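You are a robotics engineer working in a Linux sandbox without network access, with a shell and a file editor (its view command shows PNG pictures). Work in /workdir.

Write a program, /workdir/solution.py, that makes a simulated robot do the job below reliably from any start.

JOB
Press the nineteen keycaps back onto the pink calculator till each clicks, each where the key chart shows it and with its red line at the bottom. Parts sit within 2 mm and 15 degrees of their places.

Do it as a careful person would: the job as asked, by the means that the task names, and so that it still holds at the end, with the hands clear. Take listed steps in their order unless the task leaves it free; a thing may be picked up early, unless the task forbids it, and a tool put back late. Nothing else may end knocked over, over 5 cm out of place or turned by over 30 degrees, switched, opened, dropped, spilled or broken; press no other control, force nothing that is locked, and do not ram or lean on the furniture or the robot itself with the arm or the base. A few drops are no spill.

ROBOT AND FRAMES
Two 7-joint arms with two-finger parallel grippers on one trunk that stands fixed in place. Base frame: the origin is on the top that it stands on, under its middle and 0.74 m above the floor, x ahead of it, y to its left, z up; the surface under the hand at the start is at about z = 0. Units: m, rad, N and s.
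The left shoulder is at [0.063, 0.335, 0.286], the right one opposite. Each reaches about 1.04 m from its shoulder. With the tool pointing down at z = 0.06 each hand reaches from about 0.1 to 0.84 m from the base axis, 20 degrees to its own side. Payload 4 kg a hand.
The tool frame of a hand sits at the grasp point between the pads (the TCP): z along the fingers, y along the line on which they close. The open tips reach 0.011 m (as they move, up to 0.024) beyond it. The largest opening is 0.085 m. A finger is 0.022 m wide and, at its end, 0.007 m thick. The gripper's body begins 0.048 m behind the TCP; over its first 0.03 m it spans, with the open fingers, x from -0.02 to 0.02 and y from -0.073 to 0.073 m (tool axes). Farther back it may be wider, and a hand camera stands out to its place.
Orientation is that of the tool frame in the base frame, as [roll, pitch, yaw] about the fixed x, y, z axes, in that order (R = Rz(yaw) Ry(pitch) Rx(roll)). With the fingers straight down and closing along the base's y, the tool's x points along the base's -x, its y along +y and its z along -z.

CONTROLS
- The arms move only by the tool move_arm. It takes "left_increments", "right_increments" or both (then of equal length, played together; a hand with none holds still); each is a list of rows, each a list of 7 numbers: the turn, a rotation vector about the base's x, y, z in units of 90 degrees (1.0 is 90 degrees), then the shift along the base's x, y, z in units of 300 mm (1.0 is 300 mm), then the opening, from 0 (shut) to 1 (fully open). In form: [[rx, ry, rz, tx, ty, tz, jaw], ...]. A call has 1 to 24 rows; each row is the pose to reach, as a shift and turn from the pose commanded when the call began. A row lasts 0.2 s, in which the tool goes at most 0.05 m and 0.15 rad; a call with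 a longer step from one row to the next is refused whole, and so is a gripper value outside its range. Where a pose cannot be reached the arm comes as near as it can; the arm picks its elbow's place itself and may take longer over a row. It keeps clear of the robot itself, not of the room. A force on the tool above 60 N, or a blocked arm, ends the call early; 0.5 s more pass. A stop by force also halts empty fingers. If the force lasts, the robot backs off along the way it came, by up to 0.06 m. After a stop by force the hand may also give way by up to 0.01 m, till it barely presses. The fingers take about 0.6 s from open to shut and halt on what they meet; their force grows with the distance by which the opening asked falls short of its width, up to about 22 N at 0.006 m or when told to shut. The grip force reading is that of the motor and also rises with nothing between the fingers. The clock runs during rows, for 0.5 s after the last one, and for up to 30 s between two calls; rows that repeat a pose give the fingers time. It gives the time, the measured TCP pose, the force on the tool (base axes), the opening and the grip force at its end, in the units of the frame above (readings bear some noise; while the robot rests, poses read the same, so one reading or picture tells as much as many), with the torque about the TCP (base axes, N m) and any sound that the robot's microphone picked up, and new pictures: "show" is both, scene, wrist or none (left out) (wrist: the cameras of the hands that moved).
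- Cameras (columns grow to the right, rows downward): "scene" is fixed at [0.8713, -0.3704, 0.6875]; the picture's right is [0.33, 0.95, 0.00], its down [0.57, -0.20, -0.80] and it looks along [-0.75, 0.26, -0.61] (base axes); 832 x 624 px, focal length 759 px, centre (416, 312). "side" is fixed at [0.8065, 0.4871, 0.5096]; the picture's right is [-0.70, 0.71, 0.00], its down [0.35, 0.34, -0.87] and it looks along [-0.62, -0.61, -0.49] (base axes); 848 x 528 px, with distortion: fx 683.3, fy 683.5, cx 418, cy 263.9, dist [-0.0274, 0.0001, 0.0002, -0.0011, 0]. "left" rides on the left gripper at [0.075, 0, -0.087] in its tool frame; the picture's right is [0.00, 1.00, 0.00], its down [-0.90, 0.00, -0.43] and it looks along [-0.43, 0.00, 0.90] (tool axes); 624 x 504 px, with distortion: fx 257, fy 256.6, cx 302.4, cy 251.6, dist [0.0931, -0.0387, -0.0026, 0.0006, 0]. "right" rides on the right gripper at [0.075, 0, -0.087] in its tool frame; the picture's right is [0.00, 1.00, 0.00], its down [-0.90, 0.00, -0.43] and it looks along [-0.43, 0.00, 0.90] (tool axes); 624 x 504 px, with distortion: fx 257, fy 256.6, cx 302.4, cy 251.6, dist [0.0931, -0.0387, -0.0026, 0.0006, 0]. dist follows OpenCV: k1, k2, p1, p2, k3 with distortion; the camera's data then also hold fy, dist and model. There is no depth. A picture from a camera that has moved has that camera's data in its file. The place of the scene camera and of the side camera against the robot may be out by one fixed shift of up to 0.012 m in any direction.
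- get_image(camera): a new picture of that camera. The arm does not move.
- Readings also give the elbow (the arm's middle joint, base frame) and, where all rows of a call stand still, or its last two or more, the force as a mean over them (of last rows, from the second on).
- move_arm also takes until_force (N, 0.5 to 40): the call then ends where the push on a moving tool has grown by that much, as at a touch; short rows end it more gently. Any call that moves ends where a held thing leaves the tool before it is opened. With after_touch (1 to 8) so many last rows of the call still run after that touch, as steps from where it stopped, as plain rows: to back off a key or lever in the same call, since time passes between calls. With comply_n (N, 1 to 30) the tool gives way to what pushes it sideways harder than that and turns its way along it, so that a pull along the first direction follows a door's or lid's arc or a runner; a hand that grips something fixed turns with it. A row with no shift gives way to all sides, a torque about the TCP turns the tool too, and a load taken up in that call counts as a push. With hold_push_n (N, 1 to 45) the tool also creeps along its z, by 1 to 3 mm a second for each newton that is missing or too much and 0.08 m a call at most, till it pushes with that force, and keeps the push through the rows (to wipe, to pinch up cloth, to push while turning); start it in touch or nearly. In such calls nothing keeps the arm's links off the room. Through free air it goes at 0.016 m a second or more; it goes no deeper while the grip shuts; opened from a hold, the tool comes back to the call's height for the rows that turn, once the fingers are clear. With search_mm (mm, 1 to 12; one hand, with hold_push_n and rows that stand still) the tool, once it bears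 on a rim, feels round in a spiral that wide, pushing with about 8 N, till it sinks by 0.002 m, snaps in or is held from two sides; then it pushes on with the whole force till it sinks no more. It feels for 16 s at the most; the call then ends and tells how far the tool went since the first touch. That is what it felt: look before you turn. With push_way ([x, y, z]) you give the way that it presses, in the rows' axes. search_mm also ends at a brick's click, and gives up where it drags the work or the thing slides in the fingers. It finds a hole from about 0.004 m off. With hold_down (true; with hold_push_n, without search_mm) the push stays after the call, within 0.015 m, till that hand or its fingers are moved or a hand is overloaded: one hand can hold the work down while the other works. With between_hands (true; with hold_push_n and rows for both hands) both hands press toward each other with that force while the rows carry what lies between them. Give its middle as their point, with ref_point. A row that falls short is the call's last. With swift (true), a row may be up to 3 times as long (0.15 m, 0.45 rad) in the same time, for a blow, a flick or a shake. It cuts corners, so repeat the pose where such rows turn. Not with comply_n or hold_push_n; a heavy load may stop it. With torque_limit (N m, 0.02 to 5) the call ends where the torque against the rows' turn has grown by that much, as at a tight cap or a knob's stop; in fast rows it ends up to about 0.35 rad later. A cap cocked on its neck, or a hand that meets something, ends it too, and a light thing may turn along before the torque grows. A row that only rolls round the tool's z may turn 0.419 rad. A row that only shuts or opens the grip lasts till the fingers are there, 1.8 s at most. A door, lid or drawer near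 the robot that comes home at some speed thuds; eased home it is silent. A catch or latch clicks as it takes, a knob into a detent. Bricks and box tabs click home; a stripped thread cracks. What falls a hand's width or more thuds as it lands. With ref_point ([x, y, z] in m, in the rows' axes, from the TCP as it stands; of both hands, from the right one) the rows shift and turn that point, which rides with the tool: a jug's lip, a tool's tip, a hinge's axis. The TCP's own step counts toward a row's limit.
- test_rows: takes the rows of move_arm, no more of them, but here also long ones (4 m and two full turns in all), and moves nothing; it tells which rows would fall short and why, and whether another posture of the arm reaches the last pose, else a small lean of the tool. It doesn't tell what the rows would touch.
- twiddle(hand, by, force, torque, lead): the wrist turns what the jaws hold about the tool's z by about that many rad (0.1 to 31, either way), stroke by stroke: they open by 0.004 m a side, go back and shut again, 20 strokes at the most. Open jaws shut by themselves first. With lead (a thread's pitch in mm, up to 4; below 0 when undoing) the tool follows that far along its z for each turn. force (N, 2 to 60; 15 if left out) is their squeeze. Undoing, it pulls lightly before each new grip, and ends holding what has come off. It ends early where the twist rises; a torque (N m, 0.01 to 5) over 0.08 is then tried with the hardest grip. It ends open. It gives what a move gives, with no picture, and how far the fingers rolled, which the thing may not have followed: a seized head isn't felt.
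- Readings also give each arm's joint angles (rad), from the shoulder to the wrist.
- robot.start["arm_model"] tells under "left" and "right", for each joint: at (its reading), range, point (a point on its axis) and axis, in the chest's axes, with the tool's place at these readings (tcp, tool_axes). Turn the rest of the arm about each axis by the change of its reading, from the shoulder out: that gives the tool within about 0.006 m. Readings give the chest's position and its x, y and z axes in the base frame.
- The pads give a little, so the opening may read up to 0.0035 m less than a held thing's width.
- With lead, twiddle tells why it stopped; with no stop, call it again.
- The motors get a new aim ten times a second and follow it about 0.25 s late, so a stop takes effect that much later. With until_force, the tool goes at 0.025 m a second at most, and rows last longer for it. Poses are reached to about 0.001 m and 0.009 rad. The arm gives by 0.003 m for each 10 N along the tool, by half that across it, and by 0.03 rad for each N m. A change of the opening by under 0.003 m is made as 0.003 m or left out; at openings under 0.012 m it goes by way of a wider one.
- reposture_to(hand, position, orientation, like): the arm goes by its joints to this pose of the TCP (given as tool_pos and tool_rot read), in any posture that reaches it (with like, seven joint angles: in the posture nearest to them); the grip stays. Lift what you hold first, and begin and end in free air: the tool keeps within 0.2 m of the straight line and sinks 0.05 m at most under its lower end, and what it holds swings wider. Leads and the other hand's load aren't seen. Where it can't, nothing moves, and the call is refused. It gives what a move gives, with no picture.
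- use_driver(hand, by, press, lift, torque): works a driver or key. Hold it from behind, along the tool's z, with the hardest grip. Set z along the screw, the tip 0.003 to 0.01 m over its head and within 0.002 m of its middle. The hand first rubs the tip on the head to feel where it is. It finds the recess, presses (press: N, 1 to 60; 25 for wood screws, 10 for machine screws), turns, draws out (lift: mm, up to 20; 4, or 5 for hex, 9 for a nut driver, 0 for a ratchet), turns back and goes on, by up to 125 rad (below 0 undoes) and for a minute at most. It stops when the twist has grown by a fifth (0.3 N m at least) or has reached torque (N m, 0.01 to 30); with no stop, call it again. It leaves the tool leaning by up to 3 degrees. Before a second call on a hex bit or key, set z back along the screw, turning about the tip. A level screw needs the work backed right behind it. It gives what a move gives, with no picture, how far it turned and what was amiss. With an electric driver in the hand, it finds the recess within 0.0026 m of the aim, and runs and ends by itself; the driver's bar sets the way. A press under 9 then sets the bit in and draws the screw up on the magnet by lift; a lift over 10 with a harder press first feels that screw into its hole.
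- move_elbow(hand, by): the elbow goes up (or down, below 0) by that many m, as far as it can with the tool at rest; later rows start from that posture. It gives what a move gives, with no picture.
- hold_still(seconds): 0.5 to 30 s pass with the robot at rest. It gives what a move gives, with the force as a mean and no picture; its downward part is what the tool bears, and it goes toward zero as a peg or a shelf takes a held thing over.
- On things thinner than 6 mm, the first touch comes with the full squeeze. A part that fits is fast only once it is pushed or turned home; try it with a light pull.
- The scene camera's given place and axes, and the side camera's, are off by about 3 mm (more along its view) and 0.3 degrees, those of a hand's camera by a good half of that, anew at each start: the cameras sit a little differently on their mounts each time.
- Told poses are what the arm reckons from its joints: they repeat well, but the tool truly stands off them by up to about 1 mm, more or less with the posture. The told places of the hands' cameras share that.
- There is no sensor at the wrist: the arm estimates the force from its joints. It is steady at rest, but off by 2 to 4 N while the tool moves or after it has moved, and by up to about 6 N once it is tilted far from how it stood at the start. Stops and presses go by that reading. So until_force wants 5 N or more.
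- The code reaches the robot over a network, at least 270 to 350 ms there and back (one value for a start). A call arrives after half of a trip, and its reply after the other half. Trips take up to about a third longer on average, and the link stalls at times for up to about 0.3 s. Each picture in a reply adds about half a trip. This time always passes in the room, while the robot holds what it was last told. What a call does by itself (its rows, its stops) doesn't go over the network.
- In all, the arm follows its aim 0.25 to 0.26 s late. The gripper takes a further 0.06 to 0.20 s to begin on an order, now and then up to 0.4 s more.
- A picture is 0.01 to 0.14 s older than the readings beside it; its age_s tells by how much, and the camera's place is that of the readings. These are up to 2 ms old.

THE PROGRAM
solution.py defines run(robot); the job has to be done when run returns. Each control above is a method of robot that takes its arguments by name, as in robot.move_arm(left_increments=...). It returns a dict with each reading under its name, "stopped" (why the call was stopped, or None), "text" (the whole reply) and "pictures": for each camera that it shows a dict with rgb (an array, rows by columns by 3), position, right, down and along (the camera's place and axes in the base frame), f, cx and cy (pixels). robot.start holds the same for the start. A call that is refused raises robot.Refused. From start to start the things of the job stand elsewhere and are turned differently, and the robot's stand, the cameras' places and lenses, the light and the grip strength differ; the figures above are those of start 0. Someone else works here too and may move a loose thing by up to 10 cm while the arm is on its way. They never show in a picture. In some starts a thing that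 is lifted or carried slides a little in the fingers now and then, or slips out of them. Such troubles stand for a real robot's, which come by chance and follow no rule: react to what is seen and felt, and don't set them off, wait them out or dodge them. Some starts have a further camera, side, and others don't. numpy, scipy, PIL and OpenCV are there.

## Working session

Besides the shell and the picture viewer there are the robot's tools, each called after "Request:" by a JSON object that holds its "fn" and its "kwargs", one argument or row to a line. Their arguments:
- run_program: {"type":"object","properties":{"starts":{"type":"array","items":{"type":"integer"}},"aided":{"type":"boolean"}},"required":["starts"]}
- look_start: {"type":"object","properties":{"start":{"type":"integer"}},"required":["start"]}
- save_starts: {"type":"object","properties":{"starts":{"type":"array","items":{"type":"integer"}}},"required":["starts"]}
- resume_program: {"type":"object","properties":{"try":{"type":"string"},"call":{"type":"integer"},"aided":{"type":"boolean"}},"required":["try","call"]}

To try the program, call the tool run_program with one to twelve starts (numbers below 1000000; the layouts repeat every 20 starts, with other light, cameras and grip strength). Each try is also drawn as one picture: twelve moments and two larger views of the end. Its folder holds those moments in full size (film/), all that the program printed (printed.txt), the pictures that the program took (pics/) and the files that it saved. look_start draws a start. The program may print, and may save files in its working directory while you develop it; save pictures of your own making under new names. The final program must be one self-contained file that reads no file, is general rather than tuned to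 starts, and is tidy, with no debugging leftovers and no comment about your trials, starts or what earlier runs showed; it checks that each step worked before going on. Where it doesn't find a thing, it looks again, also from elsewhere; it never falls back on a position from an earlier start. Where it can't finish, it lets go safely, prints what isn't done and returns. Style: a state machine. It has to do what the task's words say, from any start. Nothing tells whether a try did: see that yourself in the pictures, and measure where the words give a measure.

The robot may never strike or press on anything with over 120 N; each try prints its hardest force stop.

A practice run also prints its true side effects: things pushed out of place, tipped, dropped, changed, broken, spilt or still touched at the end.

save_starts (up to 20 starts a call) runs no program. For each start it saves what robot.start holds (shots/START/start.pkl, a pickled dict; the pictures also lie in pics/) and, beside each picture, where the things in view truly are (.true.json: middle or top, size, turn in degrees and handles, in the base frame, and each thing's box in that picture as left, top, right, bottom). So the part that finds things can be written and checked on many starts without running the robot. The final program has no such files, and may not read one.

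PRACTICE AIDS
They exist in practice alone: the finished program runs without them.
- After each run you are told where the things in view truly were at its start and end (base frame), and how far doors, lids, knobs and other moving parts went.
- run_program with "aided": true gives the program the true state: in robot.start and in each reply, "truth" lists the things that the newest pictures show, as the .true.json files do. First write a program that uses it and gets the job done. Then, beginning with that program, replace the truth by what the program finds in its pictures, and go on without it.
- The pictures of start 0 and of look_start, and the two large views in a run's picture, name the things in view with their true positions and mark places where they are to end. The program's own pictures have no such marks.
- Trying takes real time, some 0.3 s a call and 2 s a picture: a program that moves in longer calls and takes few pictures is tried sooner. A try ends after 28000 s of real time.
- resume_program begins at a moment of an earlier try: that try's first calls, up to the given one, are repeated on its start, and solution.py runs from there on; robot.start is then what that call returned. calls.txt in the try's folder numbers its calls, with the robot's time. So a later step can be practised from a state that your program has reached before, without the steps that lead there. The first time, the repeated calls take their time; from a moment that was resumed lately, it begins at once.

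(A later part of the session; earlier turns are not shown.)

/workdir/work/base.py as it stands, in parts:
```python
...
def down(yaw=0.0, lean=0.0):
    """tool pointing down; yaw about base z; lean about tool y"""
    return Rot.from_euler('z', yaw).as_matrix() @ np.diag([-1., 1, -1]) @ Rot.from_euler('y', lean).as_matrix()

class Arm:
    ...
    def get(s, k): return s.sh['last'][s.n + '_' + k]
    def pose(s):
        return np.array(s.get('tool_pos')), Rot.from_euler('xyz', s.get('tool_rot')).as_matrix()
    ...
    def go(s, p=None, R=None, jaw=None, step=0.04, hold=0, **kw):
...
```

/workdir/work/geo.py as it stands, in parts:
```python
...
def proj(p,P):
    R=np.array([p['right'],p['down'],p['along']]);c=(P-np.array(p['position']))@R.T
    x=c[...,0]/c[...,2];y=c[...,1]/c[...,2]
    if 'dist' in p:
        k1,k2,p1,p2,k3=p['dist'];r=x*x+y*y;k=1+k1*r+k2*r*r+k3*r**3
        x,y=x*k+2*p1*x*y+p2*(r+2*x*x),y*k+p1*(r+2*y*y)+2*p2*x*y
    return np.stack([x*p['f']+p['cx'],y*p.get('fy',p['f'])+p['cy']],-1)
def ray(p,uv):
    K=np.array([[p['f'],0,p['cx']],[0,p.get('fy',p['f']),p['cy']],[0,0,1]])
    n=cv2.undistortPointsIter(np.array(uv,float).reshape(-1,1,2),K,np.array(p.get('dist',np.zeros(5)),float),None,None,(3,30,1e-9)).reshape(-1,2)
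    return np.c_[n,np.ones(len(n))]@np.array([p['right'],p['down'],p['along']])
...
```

View /workdir/runs/005_start0/film.png

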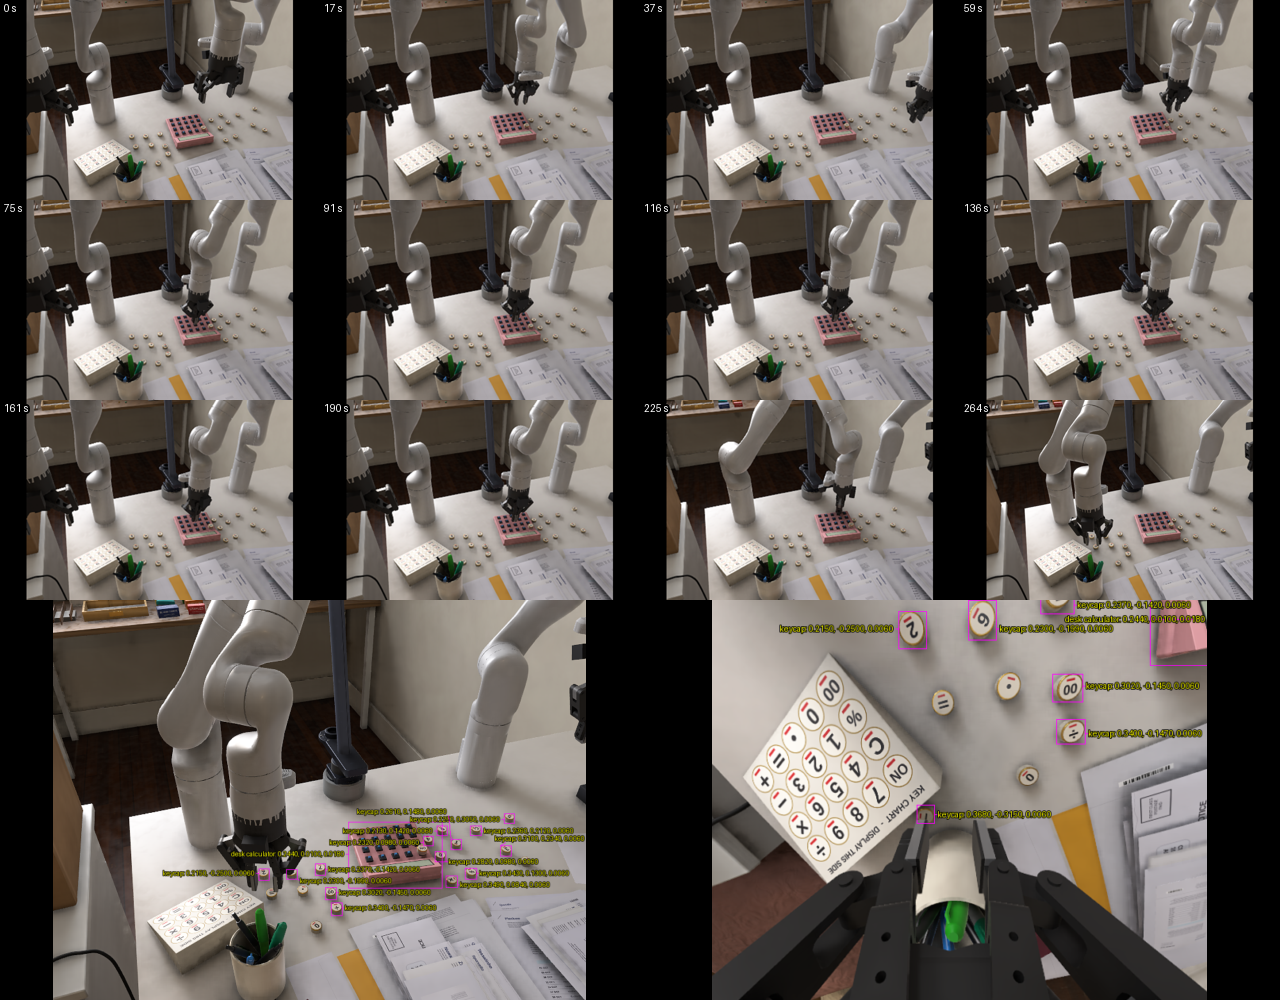

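```bash
cd /workdir; python3 -c "
import pickle
log=pickle.load(open('runs/005_start0/log.pkl','rb'))
for i,r in enumerate(log):
    if 8<=i<=17 or 32<=i<=38: print(i,r['time'],r['left_tool_pos'],r['left_tool_rot'],r['left_force'],r['left_opening'],r['left_joint angles'],r['stopped'])
print()
for i,r in enumerate(log[-28:]): print(i,r['time'],r['right_tool_pos'],r['right_tool_rot'],r['right_force'],r['right_joint angles'],r['stopped'])
"
```

```text
8 16.9 [0.1701, 0.0602, 0.0801] [3.138, -0.003, -0.14] [0.5, -1.4, -0.7] 0.0283 [1.552, 0.408, 0.478, 2.339, -0.415, 0.468, -0.593] None
9 18.2 [0.1697, 0.0586, 0.0387] [3.135, -0.005, -0.143] [-2.8, -0.7, 26.3] 0.0312 [1.424, 0.525, 0.318, 2.37, -0.552, 0.3, -0.475] None
10 20.3 [0.1697, 0.0584, 0.0342] [3.129, -0.007, -0.143] [-4.6, 1.6, 34.0] 0.0492 [1.4, 0.538, 0.288, 2.377, -0.571, 0.272, -0.457] None
11 21.4 [0.1704, 0.0606, 0.0722] [3.136, -0.003, -0.142] [-0.7, -0.1, -2.6] 0.0283 [1.527, 0.429, 0.45, 2.347, -0.443, 0.435, -0.565] stopped in row 2 (left hand): the held thing left the tool; the commanded pose is now the measured one
12 24.4 [0.3302, 0.1805, 0.08] [-3.14, -0.004, -1.639] [-1.4, 1.0, -2.3] 0.0283 [0.469, 0.414, -0.037, 2.271, 0.028, 0.456, 1.11] None
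13 25.6 [0.3296, 0.1803, 0.0298] [3.14, 0.0, -1.644] [-0.1, -0.1, -0.4] 0.0283 [0.497, 0.562, -0.007, 2.306, 0.01, 0.276, 1.131] None
14 27.2 [0.3306, 0.1797, 0.0237] [-3.141, 0.0, -1.644] [-1.4, -1.6, 3.5] 0.0283 [0.497, 0.581, -0.007, 2.309, 0.012, 0.251, 1.129] None
15 28.4 [0.3302, 0.1799, 0.0805] [-3.14, -0.002, -1.644] [-1.1, -1.0, -2.9] 0.0283 [0.487, 0.414, -0.021, 2.267, 0.016, 0.459, 1.124] None
16 31.4 [0.3303, 0.1802, 0.0806] [-3.141, 0.002, 3.141] [-0.8, -1.6, -0.1] 0.0283 [0.162, 0.459, -0.443, 2.255, 0.408, 0.501, 2.217] None
17 32.7 [0.33, 0.1802, 0.0302] [-3.141, 0.0, -3.138] [0.1, -1.1, -1.6] 0.0283 [0.281, 0.586, -0.295, 2.299, 0.538, 0.318, 2.094] None
32 58.6 [0.2294, 0.0863, 0.0802] [-3.135, 0.002, -3.138] [-1.5, -0.4, -1.0] 0.0283 [0.618, 0.438, -0.435, 2.297, 0.401, 0.468, 1.761] None
33 60.2 [0.229, 0.0863, 0.0447] [-3.138, -0.005, 2.707] [-0.7, -1.4, -1.8] 0.0283 [0.62, 0.557, -0.443, 2.321, 0.637, 0.379, 1.969] None
34 61.6 [0.2276, 0.0831, 0.0378] [-3.127, 0.009, 2.7] [-6.4, -1.7, 18.2] 0.0312 [0.661, 0.567, -0.4, 2.337, 0.677, 0.328, 1.932] None
35 63.4 [0.2317, 0.0873, 0.0394] [3.136, 0.011, 2.709] [3.7, 4.1, 21.7] 0.0 [0.663, 0.562, -0.394, 2.332, 0.674, 0.349, 1.929] None
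36 64.6 [0.229, 0.0866, 0.0797] [3.14, -0.001, 2.707] [-2.7, -1.3, -1.5] 0.0 [0.517, 0.473, -0.581, 2.288, 0.538, 0.513, 2.053] None
37 66.0 [0.2471, -0.0021, 0.0898] [3.138, -0.005, 3.048] [-0.4, -1.5, -1.6] 0.0 [0.705, 0.555, -0.482, 2.012, 0.4, 0.67, 1.791] None
38 67.2 [0.2473, -0.0011, 0.0712] [3.141, -0.003, 3.046] [-3.6, -0.7, -1.3] 0.0 [0.724, 0.592, -0.456, 2.035, 0.435, 0.613, 1.765] None

0 207.9 [0.3954, -0.4742, 0.2988] [3.141, 0.0, 3.142] [-0.5, -0.2, 0.1] [0.332, 0.19, 0.897, 1.74, -0.155, 1.285, -2.543] None
1 209.2 [0.3954, -0.4742, 0.2988] [3.141, 0.0, 3.142] [-0.4, -0.1, 0.3] [0.332, 0.19, 0.897, 1.74, -0.155, 1.285, -2.543] None
2 213.2 [0.3955, -0.474, 0.2988] [3.141, 0.0, 3.142] [-0.4, -0.3, 0.4] [0.332, 0.192, 0.897, 1.74, -0.155, 1.285, -2.543] None
3 218.2 [0.3005, -0.1502, 0.2507] [3.141, 0.0, 3.14] [0.4, 0.1, -0.3] [1.696, 0.935, 2.107, 2.028, -0.77, 1.677, -2.585] None
4 221.2 [0.1694, 0.0599, 0.0799] [-3.136, -0.005, -2.142] [-0.3, -1.1, -0.2] [1.974, 0.766, 1.04, 1.983, -0.848, 0.916, -2.62] None
5 222.4 [0.1719, 0.0586, 0.0413] [-3.128, -0.004, -2.149] [-1.7, -6.6, 29.3] [1.899, 0.808, 0.911, 2.007, -0.897, 0.799, -2.597] None
6 224.7 [0.1703, 0.0599, 0.0241] [-3.138, 0.002, -2.147] [0.7, -1.8, 7.6] [1.868, 0.834, 0.864, 2.019, -0.955, 0.757, -2.55] None
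7 226.6 [0.1698, 0.0597, 0.0795] [-3.138, 0.002, -2.147] [0.4, 0.1, -1.2] [1.943, 0.733, 0.977, 1.988, -0.808, 0.869, -2.662] None
8 230.4 [0.1697, 0.0601, 0.0797] [-3.142, 0.0, -0.138] [-0.4, -0.1, 1.3] [1.6, 0.576, 0.433, 1.974, -0.377, 0.67, -1.07] None
9 231.7 [0.1693, 0.0607, 0.0393] [3.14, 0.0, -0.142] [-3.3, -2.0, 22.6] [1.557, 0.661, 0.374, 1.997, -0.433, 0.562, -1.026] None
10 233.8 [0.1693, 0.0606, 0.0395] [-3.141, -0.003, -0.143] [-5.1, -5.8, 39.5] [1.562, 0.66, 0.377, 1.998, -0.431, 0.559, -1.03] None
11 234.9 [0.1705, 0.0598, 0.0779] [-3.14, 0.002, -0.143] [-1.1, -0.6, 0.2] [1.588, 0.578, 0.422, 1.979, -0.377, 0.66, -1.07] stopped in row 2 (right hand): the held thing left the tool; the commanded pose is now the measured one
12 237.9 [0.3301, 0.1789, 0.0801] [3.138, 0.002, -1.644] [-0.3, -0.1, -0.2] [1.464, 0.948, 0.773, 1.335, -0.681, 1.129, -2.258] None
13 239.1 [0.3298, 0.1795, 0.0305] [3.138, 0.003, -1.642] [-0.5, -0.9, -0.3] [1.461, 1.021, 0.752, 1.367, -0.745, 1.044, -2.213] None
14 240.7 [0.3299, 0.1799, 0.0237] [3.14, 0.003, -1.642] [-1.7, -1.3, 4.0] [1.459, 1.031, 0.747, 1.368, -0.75, 1.031, -2.211] None
15 241.9 [0.3294, 0.1798, 0.0798] [3.14, 0.003, -1.641] [0.0, 0.6, -1.0] [1.471, 0.949, 0.782, 1.337, -0.691, 1.129, -2.25] None
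16 243.7 [0.3196, 0.1998, 0.0802] [3.14, 0.001, -1.543] [1.3, 0.2, -0.4] [1.325, 0.897, 0.426, 1.265, -0.382, 1.056, -2.398] None
17 244.7 [0.3198, 0.1998, 0.079] [-3.141, 0.001, -1.543] [0.8, -0.2, -0.1] [1.326, 0.899, 0.426, 1.265, -0.382, 1.056, -2.398] None
18 247.2 [0.3206, 0.1997, 0.071] [-3.141, 0.001, -1.543] [0.4, 0.1, 0.5] [1.157, 0.887, 0.093, 1.26, -0.086, 0.997, -2.595] None
19 248.4 [0.3198, 0.1993, 0.129] [-3.141, 0.001, -1.543] [-0.8, 0.0, -1.5] [1.162, 0.813, 0.103, 1.208, -0.084, 1.124, -2.599] None
20 251.7 [0.3392, -0.2709, 0.1289] [3.141, 0.005, -2.038] [0.0, 1.3, 0.1] [0.468, 0.246, 0.319, 2.285, -0.138, 0.625, -2.084] None
21 253.0 [0.3398, -0.2709, 0.0788] [3.14, 0.002, -2.045] [-0.3, 0.6, 1.2] [0.408, 0.389, 0.262, 2.346, -0.241, 0.431, -1.991] None
22 254.6 [0.3404, -0.271, 0.0711] [3.14, 0.0, -2.047] [0.6, -0.5, 0.8] [0.394, 0.412, 0.248, 2.351, -0.257, 0.401, -1.977] None
23 255.8 [0.3395, -0.2707, 0.1293] [-3.141, 0.003, -2.047] [0.8, 1.2, -1.3] [0.456, 0.244, 0.302, 2.283, -0.126, 0.627, -2.108] None
24 258.9 [0.3401, -0.2705, 0.1294] [-3.141, 0.0, 2.74] [0.8, -0.2, -0.7] [1.115, 0.421, 1.192, 2.299, -0.576, 0.766, -3.061] None
25 260.1 [0.3402, -0.2705, 0.0802] [-3.138, 0.0, 2.742] [-0.4, 0.4, 5.4] [1.004, 0.586, 1.108, 2.36, -0.871, 0.7, -2.777] None
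26 262.2 [0.3408, -0.2712, 0.0721] [3.14, 0.003, 2.74] [1.2, -0.4, 5.4] [0.974, 0.599, 1.072, 2.372, -0.92, 0.672, -2.731] None
27 263.4 [0.3405, -0.2706, 0.1284] [-3.14, 0.0, 2.74] [-0.5, -0.3, -0.7] [1.208, 0.557, 1.405, 2.3, -0.735, 0.888, -2.855] None
```

```bash
cd /workdir; python3 -c "
import pickle
log=pickle.load(open('runs/005_start0/log.pkl','rb'))
print([l for l in log[-28+16]['text'].split('\n') if not l.startswith(('left_','right_','chest'))])
print([k for k in log[-28+16] if not k.startswith(('left_','right_','chest'))])
"
cat work/base.py > solution.py; cat >> solution.py <<'E'
def run(robot):
    sh = {'last': robot.start, 'log': []}
    L = Arm(robot, 'left', sh); Rr = Arm(robot, 'right', sh)
    def V(A,p,yaw,lean=0):
        r=A.go(p,down(yaw,lean),show='wrist',hold=1)
        if np.linalg.norm(A.pose()[0]-A.p)>0.003: print('short',p); A.p,A.R=A.pose()
    L.go([0.42,0.2,0.3])
    for p in [(0.41,-0.36,0.27),(0.41,-0.32,0.27),(0.37,-0.36,0.27)]: V(Rr,p,0.5)
    V(Rr,(0.29,-0.36,0.22),0.5); V(Rr,(0.29,-0.36,0.15),0.5)
    V(Rr,(0.30,-0.16,0.16),1.6); V(Rr,(0.26,-0.14,0.09),1.8)
    Rr.go([0.3,-0.2,0.3],down(1.6)); Rr.go([0.42,-0.5,0.35],down(0.5))
    V(L,(0.40,0.24,0.22),0);V(L,(0.28,0.22,0.2),0);V(L,(0.31,0.16,0.09),0);V(L,(0.28,0.0,0.16),0);V(L,(0.27,0.0,0.09),0);V(L,(0.25,0.0,0.09),1.5);V(L,(0.25,0.0,0.09),3.0)
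    pickle.dump([r for r in sh['log'] if r.get('pictures')], open('log.pkl', 'wb'))
E
```

```text
['time: 243.7', 'right hand out of reach, approached as far as the arm can: row 1 (row 1: the arm would meet the other arm; short by 0.006 m and 0.017 rad)', "right joints allow a turn about the tool's z of: [0.175, -4.887]"]
['stopped', 'text', 'time', 'right hand out of reach, approached as far as the arm can', "right joints allow a turn about the tool's z of", 'pictures']
```

Request:
{"fn": "run_program", "kwargs": {
  "starts": [5,11,15]
}}

```text
start 5: the program ran to its end; ended at 37 s after 17 calls; force stops 0; side effects: none; picture: runs/006_start5/film.png
truly, at the start (base frame, m): desk calculator middle [0.274, -0.133, 0.018], turned -91.0 degrees; keycap middle [0.217, -0.257, 0.006], turned -175.0 degrees; keycap middle [0.296, 0.006, 0.006], turned -143.0 degrees; keycap middle [0.214, 0.048, 0.006], turned -115.0 degrees; keycap middle [0.304, -0.248, 0.006], turned -85.0 degrees; keycap middle [0.222, 0.109, 0.006], turned -103.0 degrees; keycap middle [0.219, 0.005, 0.006], turned -168.0 degrees; keycap middle [0.338, 0.184, 0.006], turned -24.0 degrees; keycap middle [0.348, -0.252, 0.006], turned -55.0 degrees; keycap middle [0.344, 0.017, 0.006], turned -166.0 degrees; keycap middle [0.33, 0.106, 0.006], turned -79.0 degrees; keycap middle [0.269, 0.052, 0.006], turned -61.0 degrees; keycap middle [0.219, -0.32, 0.006], turned -28.0 degrees; keycap middle [0.213, 0.17, 0.006], turned 4.0 degrees; keycap middle [0.336, -0.405, 0.006], turned 99.0 degrees; keycap middle [0.258, -0.246, 0.006], turned 7.0 degrees
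truly, at the end (base frame, m): desk calculator middle [0.274, -0.133, 0.018], turned -91.0 degrees; keycap middle [0.217, -0.257, 0.006], turned -175.0 degrees; keycap middle [0.296, 0.006, 0.006], turned -143.0 degrees; keycap middle [0.214, 0.048, 0.006], turned -115.0 degrees; keycap middle [0.304, -0.248, 0.006], turned -85.0 degrees; keycap middle [0.222, 0.109, 0.006], turned -103.0 degrees; keycap middle [0.219, 0.005, 0.006], turned -168.0 degrees; keycap middle [0.338, 0.184, 0.006], turned -24.0 degrees; keycap middle [0.348, -0.252, 0.006], turned -55.0 degrees; keycap middle [0.344, 0.017, 0.006], turned -166.0 degrees; keycap middle [0.33, 0.106, 0.006], turned -79.0 degrees; keycap middle [0.269, 0.052, 0.006], turned -61.0 degrees; keycap middle [0.219, -0.32, 0.006], turned -28.0 degrees; keycap middle [0.213, 0.17, 0.006], turned 4.0 degrees; keycap middle [0.336, -0.405, 0.006], turned 99.0 degrees; keycap middle [0.258, -0.246, 0.006], turned 7.0 degrees

start 11: the program ran to its end; ended at 38 s after 17 calls; force stops 0; side effects: none; picture: runs/006_start11/film.png
truly, at the start (base frame, m): desk calculator middle [0.23, 0.03, 0.018], turned -90.0 degrees; keycap middle [0.167, -0.089, 0.006], turned -94.0 degrees; keycap middle [0.237, 0.142, 0.006], turned -28.0 degrees; keycap middle [0.18, 0.202, 0.006], turned -93.0 degrees; keycap middle [0.289, -0.083, 0.006], turned 165.0 degrees; keycap middle [0.167, 0.275, 0.006], turned -124.0 degrees; keycap middle [0.161, 0.149, 0.006], turned -95.0 degrees; keycap middle [0.224, 0.367, 0.006], turned 153.0 degrees; keycap middle [0.158, -0.169, 0.006], turned -67.0 degrees; keycap middle [0.296, 0.134, 0.006], turned 161.0 degrees; keycap middle [0.32, 0.219, 0.006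], turned -106.0 degrees; keycap middle [0.247, 0.2, 0.006], turned -71.0 degrees; keycap middle [0.191, -0.221, 0.006], turned 179.0 degrees; keycap middle [0.241, 0.274, 0.006], turned -100.0 degrees; keycap middle [0.298, -0.187, 0.006], turned 134.0 degrees; keycap middle [0.206, -0.082, 0.006], turned -84.0 degrees
truly, at the end (base frame, m): desk calculator middle [0.23, 0.03, 0.018], turned -90.0 degrees; keycap middle [0.167, -0.089, 0.006], turned -94.0 degrees; keycap middle [0.237, 0.142, 0.006], turned -28.0 degrees; keycap middle [0.18, 0.202, 0.006], turned -93.0 degrees; keycap middle [0.289, -0.083, 0.006], turned 165.0 degrees; keycap middle [0.167, 0.275, 0.006], turned -124.0 degrees; keycap middle [0.161, 0.149, 0.006], turned -95.0 degrees; keycap middle [0.224, 0.367, 0.006], turned 153.0 degrees; keycap middle [0.158, -0.169, 0.006], turned -67.0 degrees; keycap middle [0.296, 0.134, 0.006], turned 161.0 degrees; keycap middle [0.32, 0.219, 0.006], turned -106.0 degrees; keycap middle [0.247, 0.2, 0.006], turned -71.0 degrees; keycap middle [0.191, -0.221, 0.006], turned 179.0 degrees; keycap middle [0.241, 0.274, 0.006], turned -100.0 degrees; keycap middle [0.298, -0.187, 0.006], turned 134.0 degrees; keycap middle [0.206, -0.082, 0.006], turned -84.0 degrees

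start 15: the program ran to its end; ended at 37 s after 17 calls; force stops 0; side effects: none; picture: runs/006_start15/film.png
truly, at the start (base frame, m): desk calculator middle [0.28, -0.02, 0.018], turned -90.0 degrees; keycap middle [0.206, -0.127, 0.006], turned -96.0 degrees; keycap middle [0.278, 0.1, 0.006], turned -122.0 degrees; keycap middle [0.213, 0.153, 0.006], turned -87.0 degrees; keycap middle [0.323, -0.126, 0.006], turned -143.0 degrees; keycap middle [0.232, 0.239, 0.006], turned -142.0 degrees; keycap middle [0.23, 0.092, 0.006], turned -100.0 degrees; keycap middle [0.256, 0.348, 0.006], turned -111.0 degrees; keycap middle [0.206, -0.188, 0.006], turned -30.0 degrees; keycap middle [0.341, 0.105, 0.006], turned -58.0 degrees; keycap middle [0.374, 0.171, 0.006], turned -59.0 degrees; keycap middle [0.289, 0.167, 0.006], turned -94.0 degrees; keycap middle [0.362, -0.291, 0.006], turned -28.0 degrees; keycap middle [0.228, 0.196, 0.006], turned 77.0 degrees; keycap middle [0.358, -0.239, 0.006], turned -71.0 degrees; keycap middle [0.277, -0.139, 0.006], turned -106.0 degrees
truly, at the end (base frame, m): desk calculator middle [0.28, -0.02, 0.018], turned -90.0 degrees; keycap middle [0.206, -0.127, 0.006], turned -96.0 degrees; keycap middle [0.278, 0.1, 0.006], turned -122.0 degrees; keycap middle [0.213, 0.153, 0.006], turned -87.0 degrees; keycap middle [0.323, -0.126, 0.006], turned -143.0 degrees; keycap middle [0.232, 0.239, 0.006], turned -142.0 degrees; keycap middle [0.23, 0.092, 0.006], turned -100.0 degrees; keycap middle [0.256, 0.348, 0.006], turned -111.0 degrees; keycap middle [0.206, -0.188, 0.006], turned -30.0 degrees; keycap middle [0.341, 0.105, 0.006], turned -58.0 degrees; keycap middle [0.374, 0.171,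 0.006], turned -59.0 degrees; keycap middle [0.289, 0.167, 0.006], turned -94.0 degrees; keycap middle [0.362, -0.291, 0.006], turned -28.0 degrees; keycap middle [0.228, 0.196, 0.006], turned 77.0 degrees; keycap middle [0.358, -0.239, 0.006], turned -71.0 degrees; keycap middle [0.277, -0.139, 0.006], turned -106.0 degrees
```

```bash
cd /workdir
python3 -c "
import cv2,numpy as np,pickle
rows=[]
for s in (5,11,15):
    log=pickle.load(open(f'runs/006_start{s}/log.pkl','rb'))
    P=[list(r['pictures'].values())[0]['rgb'][:430,:,::-1] for r in log]
    rows.append(np.hstack([P[0],P[4],P[9]]))
cv2.imwrite('work/a.png',np.vstack(rows))
"; cat runs/006_start*/printed.txt
```

```text
(no output)
```

View /workdir/work/a.png

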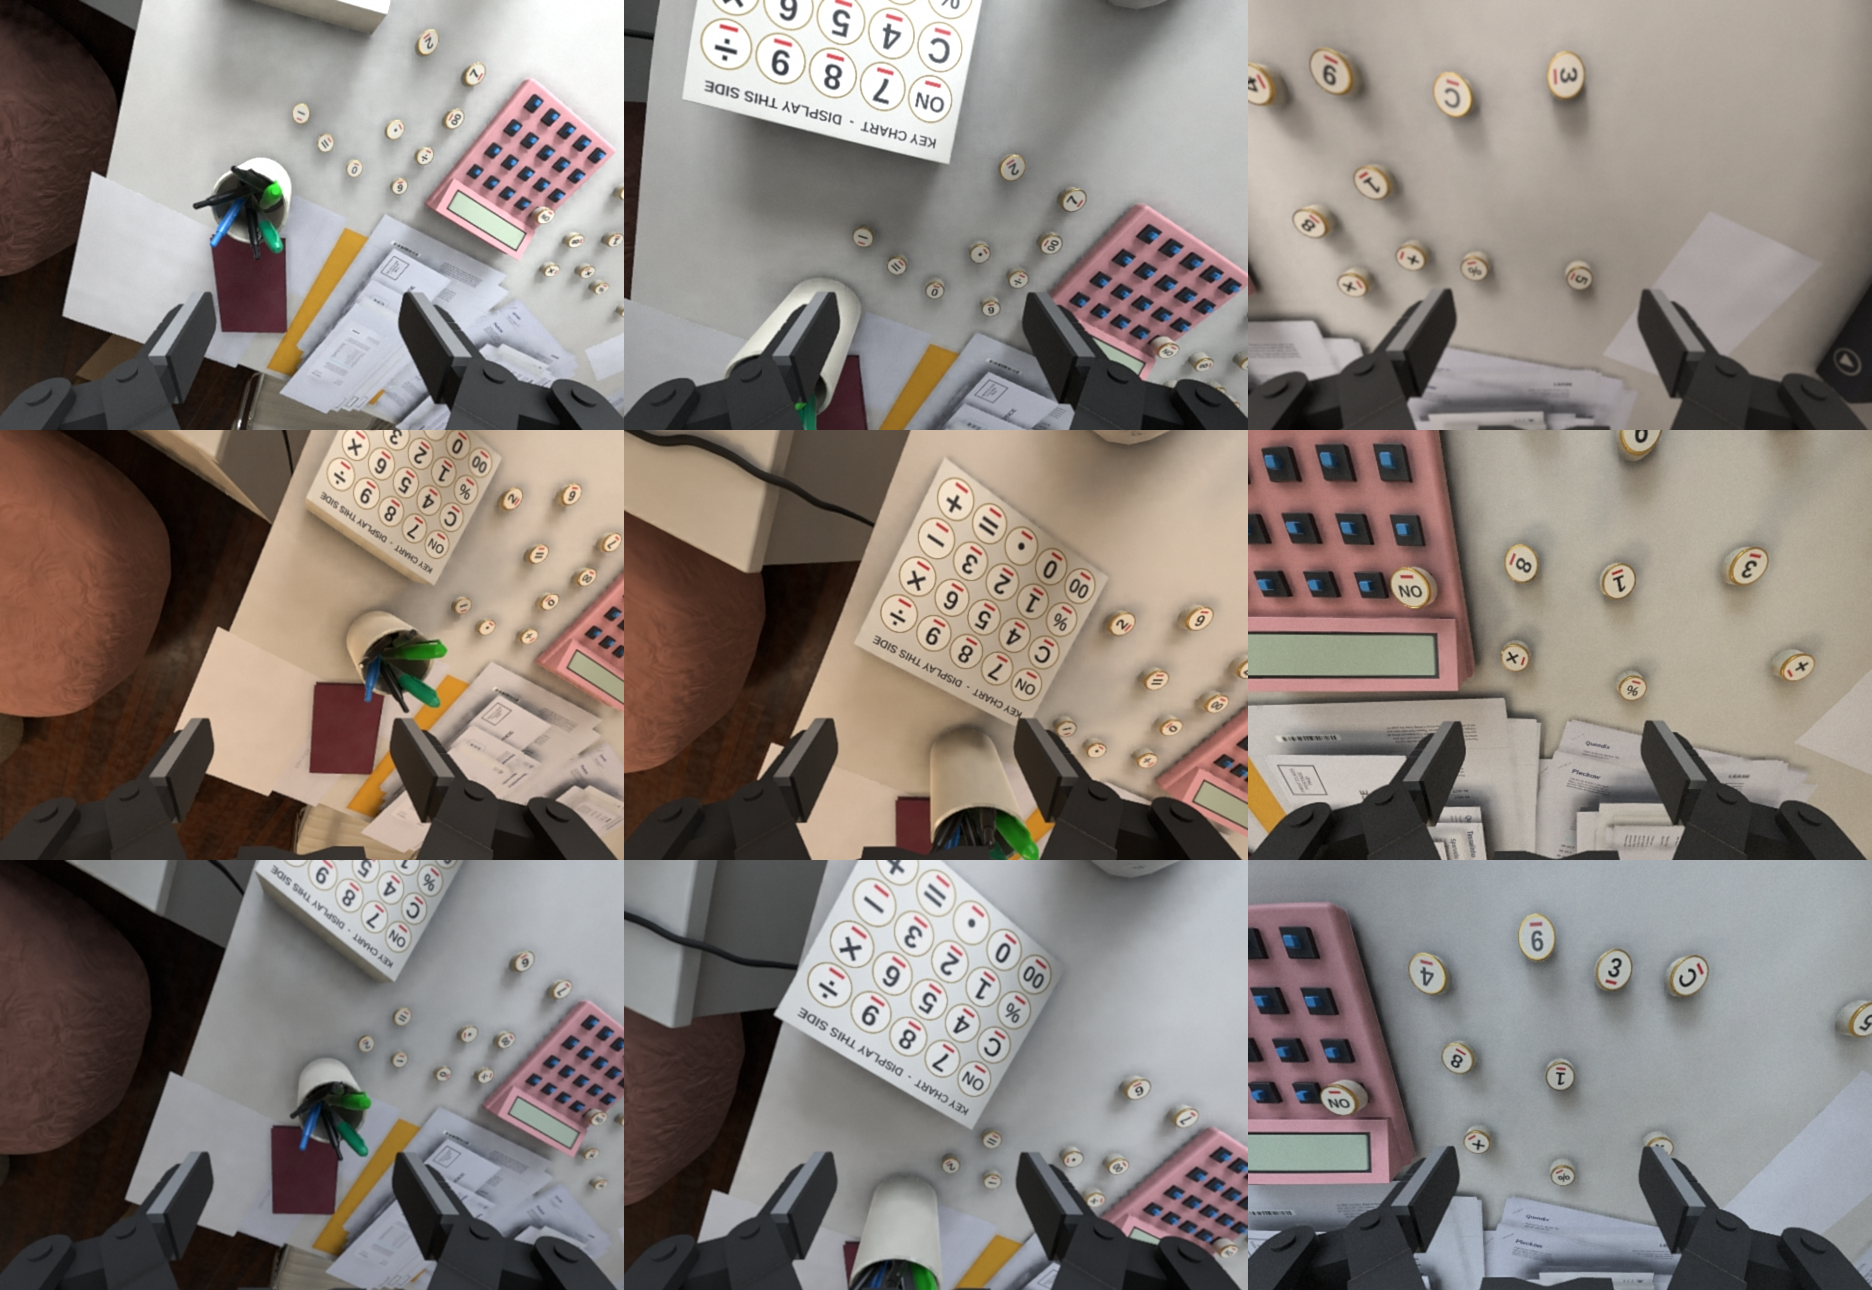

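```bash
cd /workdir; mkdir -p src; cat > work/t3.py <<'E'
import sys; sys.path.insert(0,'work')
from geo import *
# chart geometry by triangulating red lines
for s in (11,15):
    log=pickle.load(open(f'runs/006_start{s}/log.pkl','rb'))
    P=[list(r['pictures'].values())[0] for r in log]
    def blobs(p):
        l=np.log(p['rgb'].astype('f4')+20);r=l[...,0]-l[...,1]
        r=cv2.morphologyEx(cv2.GaussianBlur(r,(0,0),0.7),cv2.MORPH_TOPHAT,np.ones((9,9)))
        n,lab,st,ce=cv2.connectedComponentsWithStats((r>0.2).astype('u1'))
        return ce[1:][st[1:,4]>12]
    a,b=P[3],P[4];A,B=blobs(a),blobs(b)
    da,db=ray(a,A),ray(b,B);pts=[]
    c=P[2];C=blobs(c)
    for u in da:
        for v in db:
            t=np.linalg.lstsq(np.c_[u,-v],b['position']-a['position'],rcond=None)[0]
            X,Y=a['position']+u*t[0],b['position']+v*t[1]
            if np.linalg.norm(X-Y)<0.001 and 0<X[2]<0.09 and X[1]<-0.29 and X[0]<0.33 and np.linalg.norm(C-proj(c,X),axis=1).min()<2.5: pts.append((X+Y)/2)
    pts=np.array(pts);print(np.round(pts[np.lexsort((pts[:,1].round(2),pts[:,2].round(2)))]*1e3,1))
    m=pts.mean(0);U,S,Vt=np.linalg.svd(pts-m);n=Vt[2]*np.sign(Vt[2][2]);print(n,np.degrees(np.arccos(n[2])))
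    up=np.array([0,0,1])-n*n[2];up/=np.linalg.norm(up);rt=np.cross(up,n)
    g=np.arange(-0.1,0.1,0.00025);X,Y=np.meshgrid(g,g)
    uv=proj(b,m+X[...,None]*rt-Y[...,None]*up).astype('f4')
    im=cv2.remap(b['rgb'],uv[...,0],uv[...,1],2)[:,:,::-1].copy();print(m)
    for k in range(0,800,40): cv2.line(im,(k,0),(k,15),(255,0,0));cv2.line(im,(0,k),(15,k),(255,0,0))
    cv2.imwrite(f'work/c{s}.png',im)
cv2.imwrite('work/a.png',np.hstack([cv2.imread('work/c11.png'),cv2.imread('work/c15.png')]))
E
python3 work/t3.py
```

```text
[[ 176.6 -365.6    9.7]
 [ 176.6 -335.6    7. ]
 [ 176.8 -305.6    5.5]
 [ 203.7 -395.3   22.1]
 [ 203.8 -365.7   18.1]
 [ 204.2 -335.8   17.3]
 [ 204.5 -306.    16.3]
 [ 259.9 -395.9   31.7]
 [ 231.5 -365.9   27.6]
 [ 231.9 -335.5   25.3]
 [ 232.4 -305.9   26.7]
 [ 259.5 -366.3   37.7]
 [ 260.3 -335.5   35.4]
 [ 260.7 -305.3   35.1]]
[-0.30558035  0.02767015  0.95176416] 17.868328380545815
[ 0.22016875 -0.3442808   0.02254695]
[[ 166.5 -357.4    3. ]
 [ 192.7 -389.3   10.9]
 [ 169.4 -328.1    7.2]
 [ 217.6 -452.1   24.1]
 [ 196.  -360.5   22.9]
 [ 197.2 -329.9   18. ]
 [ 246.2 -454.1   34.9]
 [ 225.1 -332.5   32.6]
 [ 247.6 -423.1   39.8]
 [ 250.9 -363.4   42.9]
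 [ 253.4 -332.5   37.7]]
[-0.39697534 -0.02639294  0.91744972] 23.44394874763388
[ 0.2147798  -0.37482202  0.0249124 ]
```

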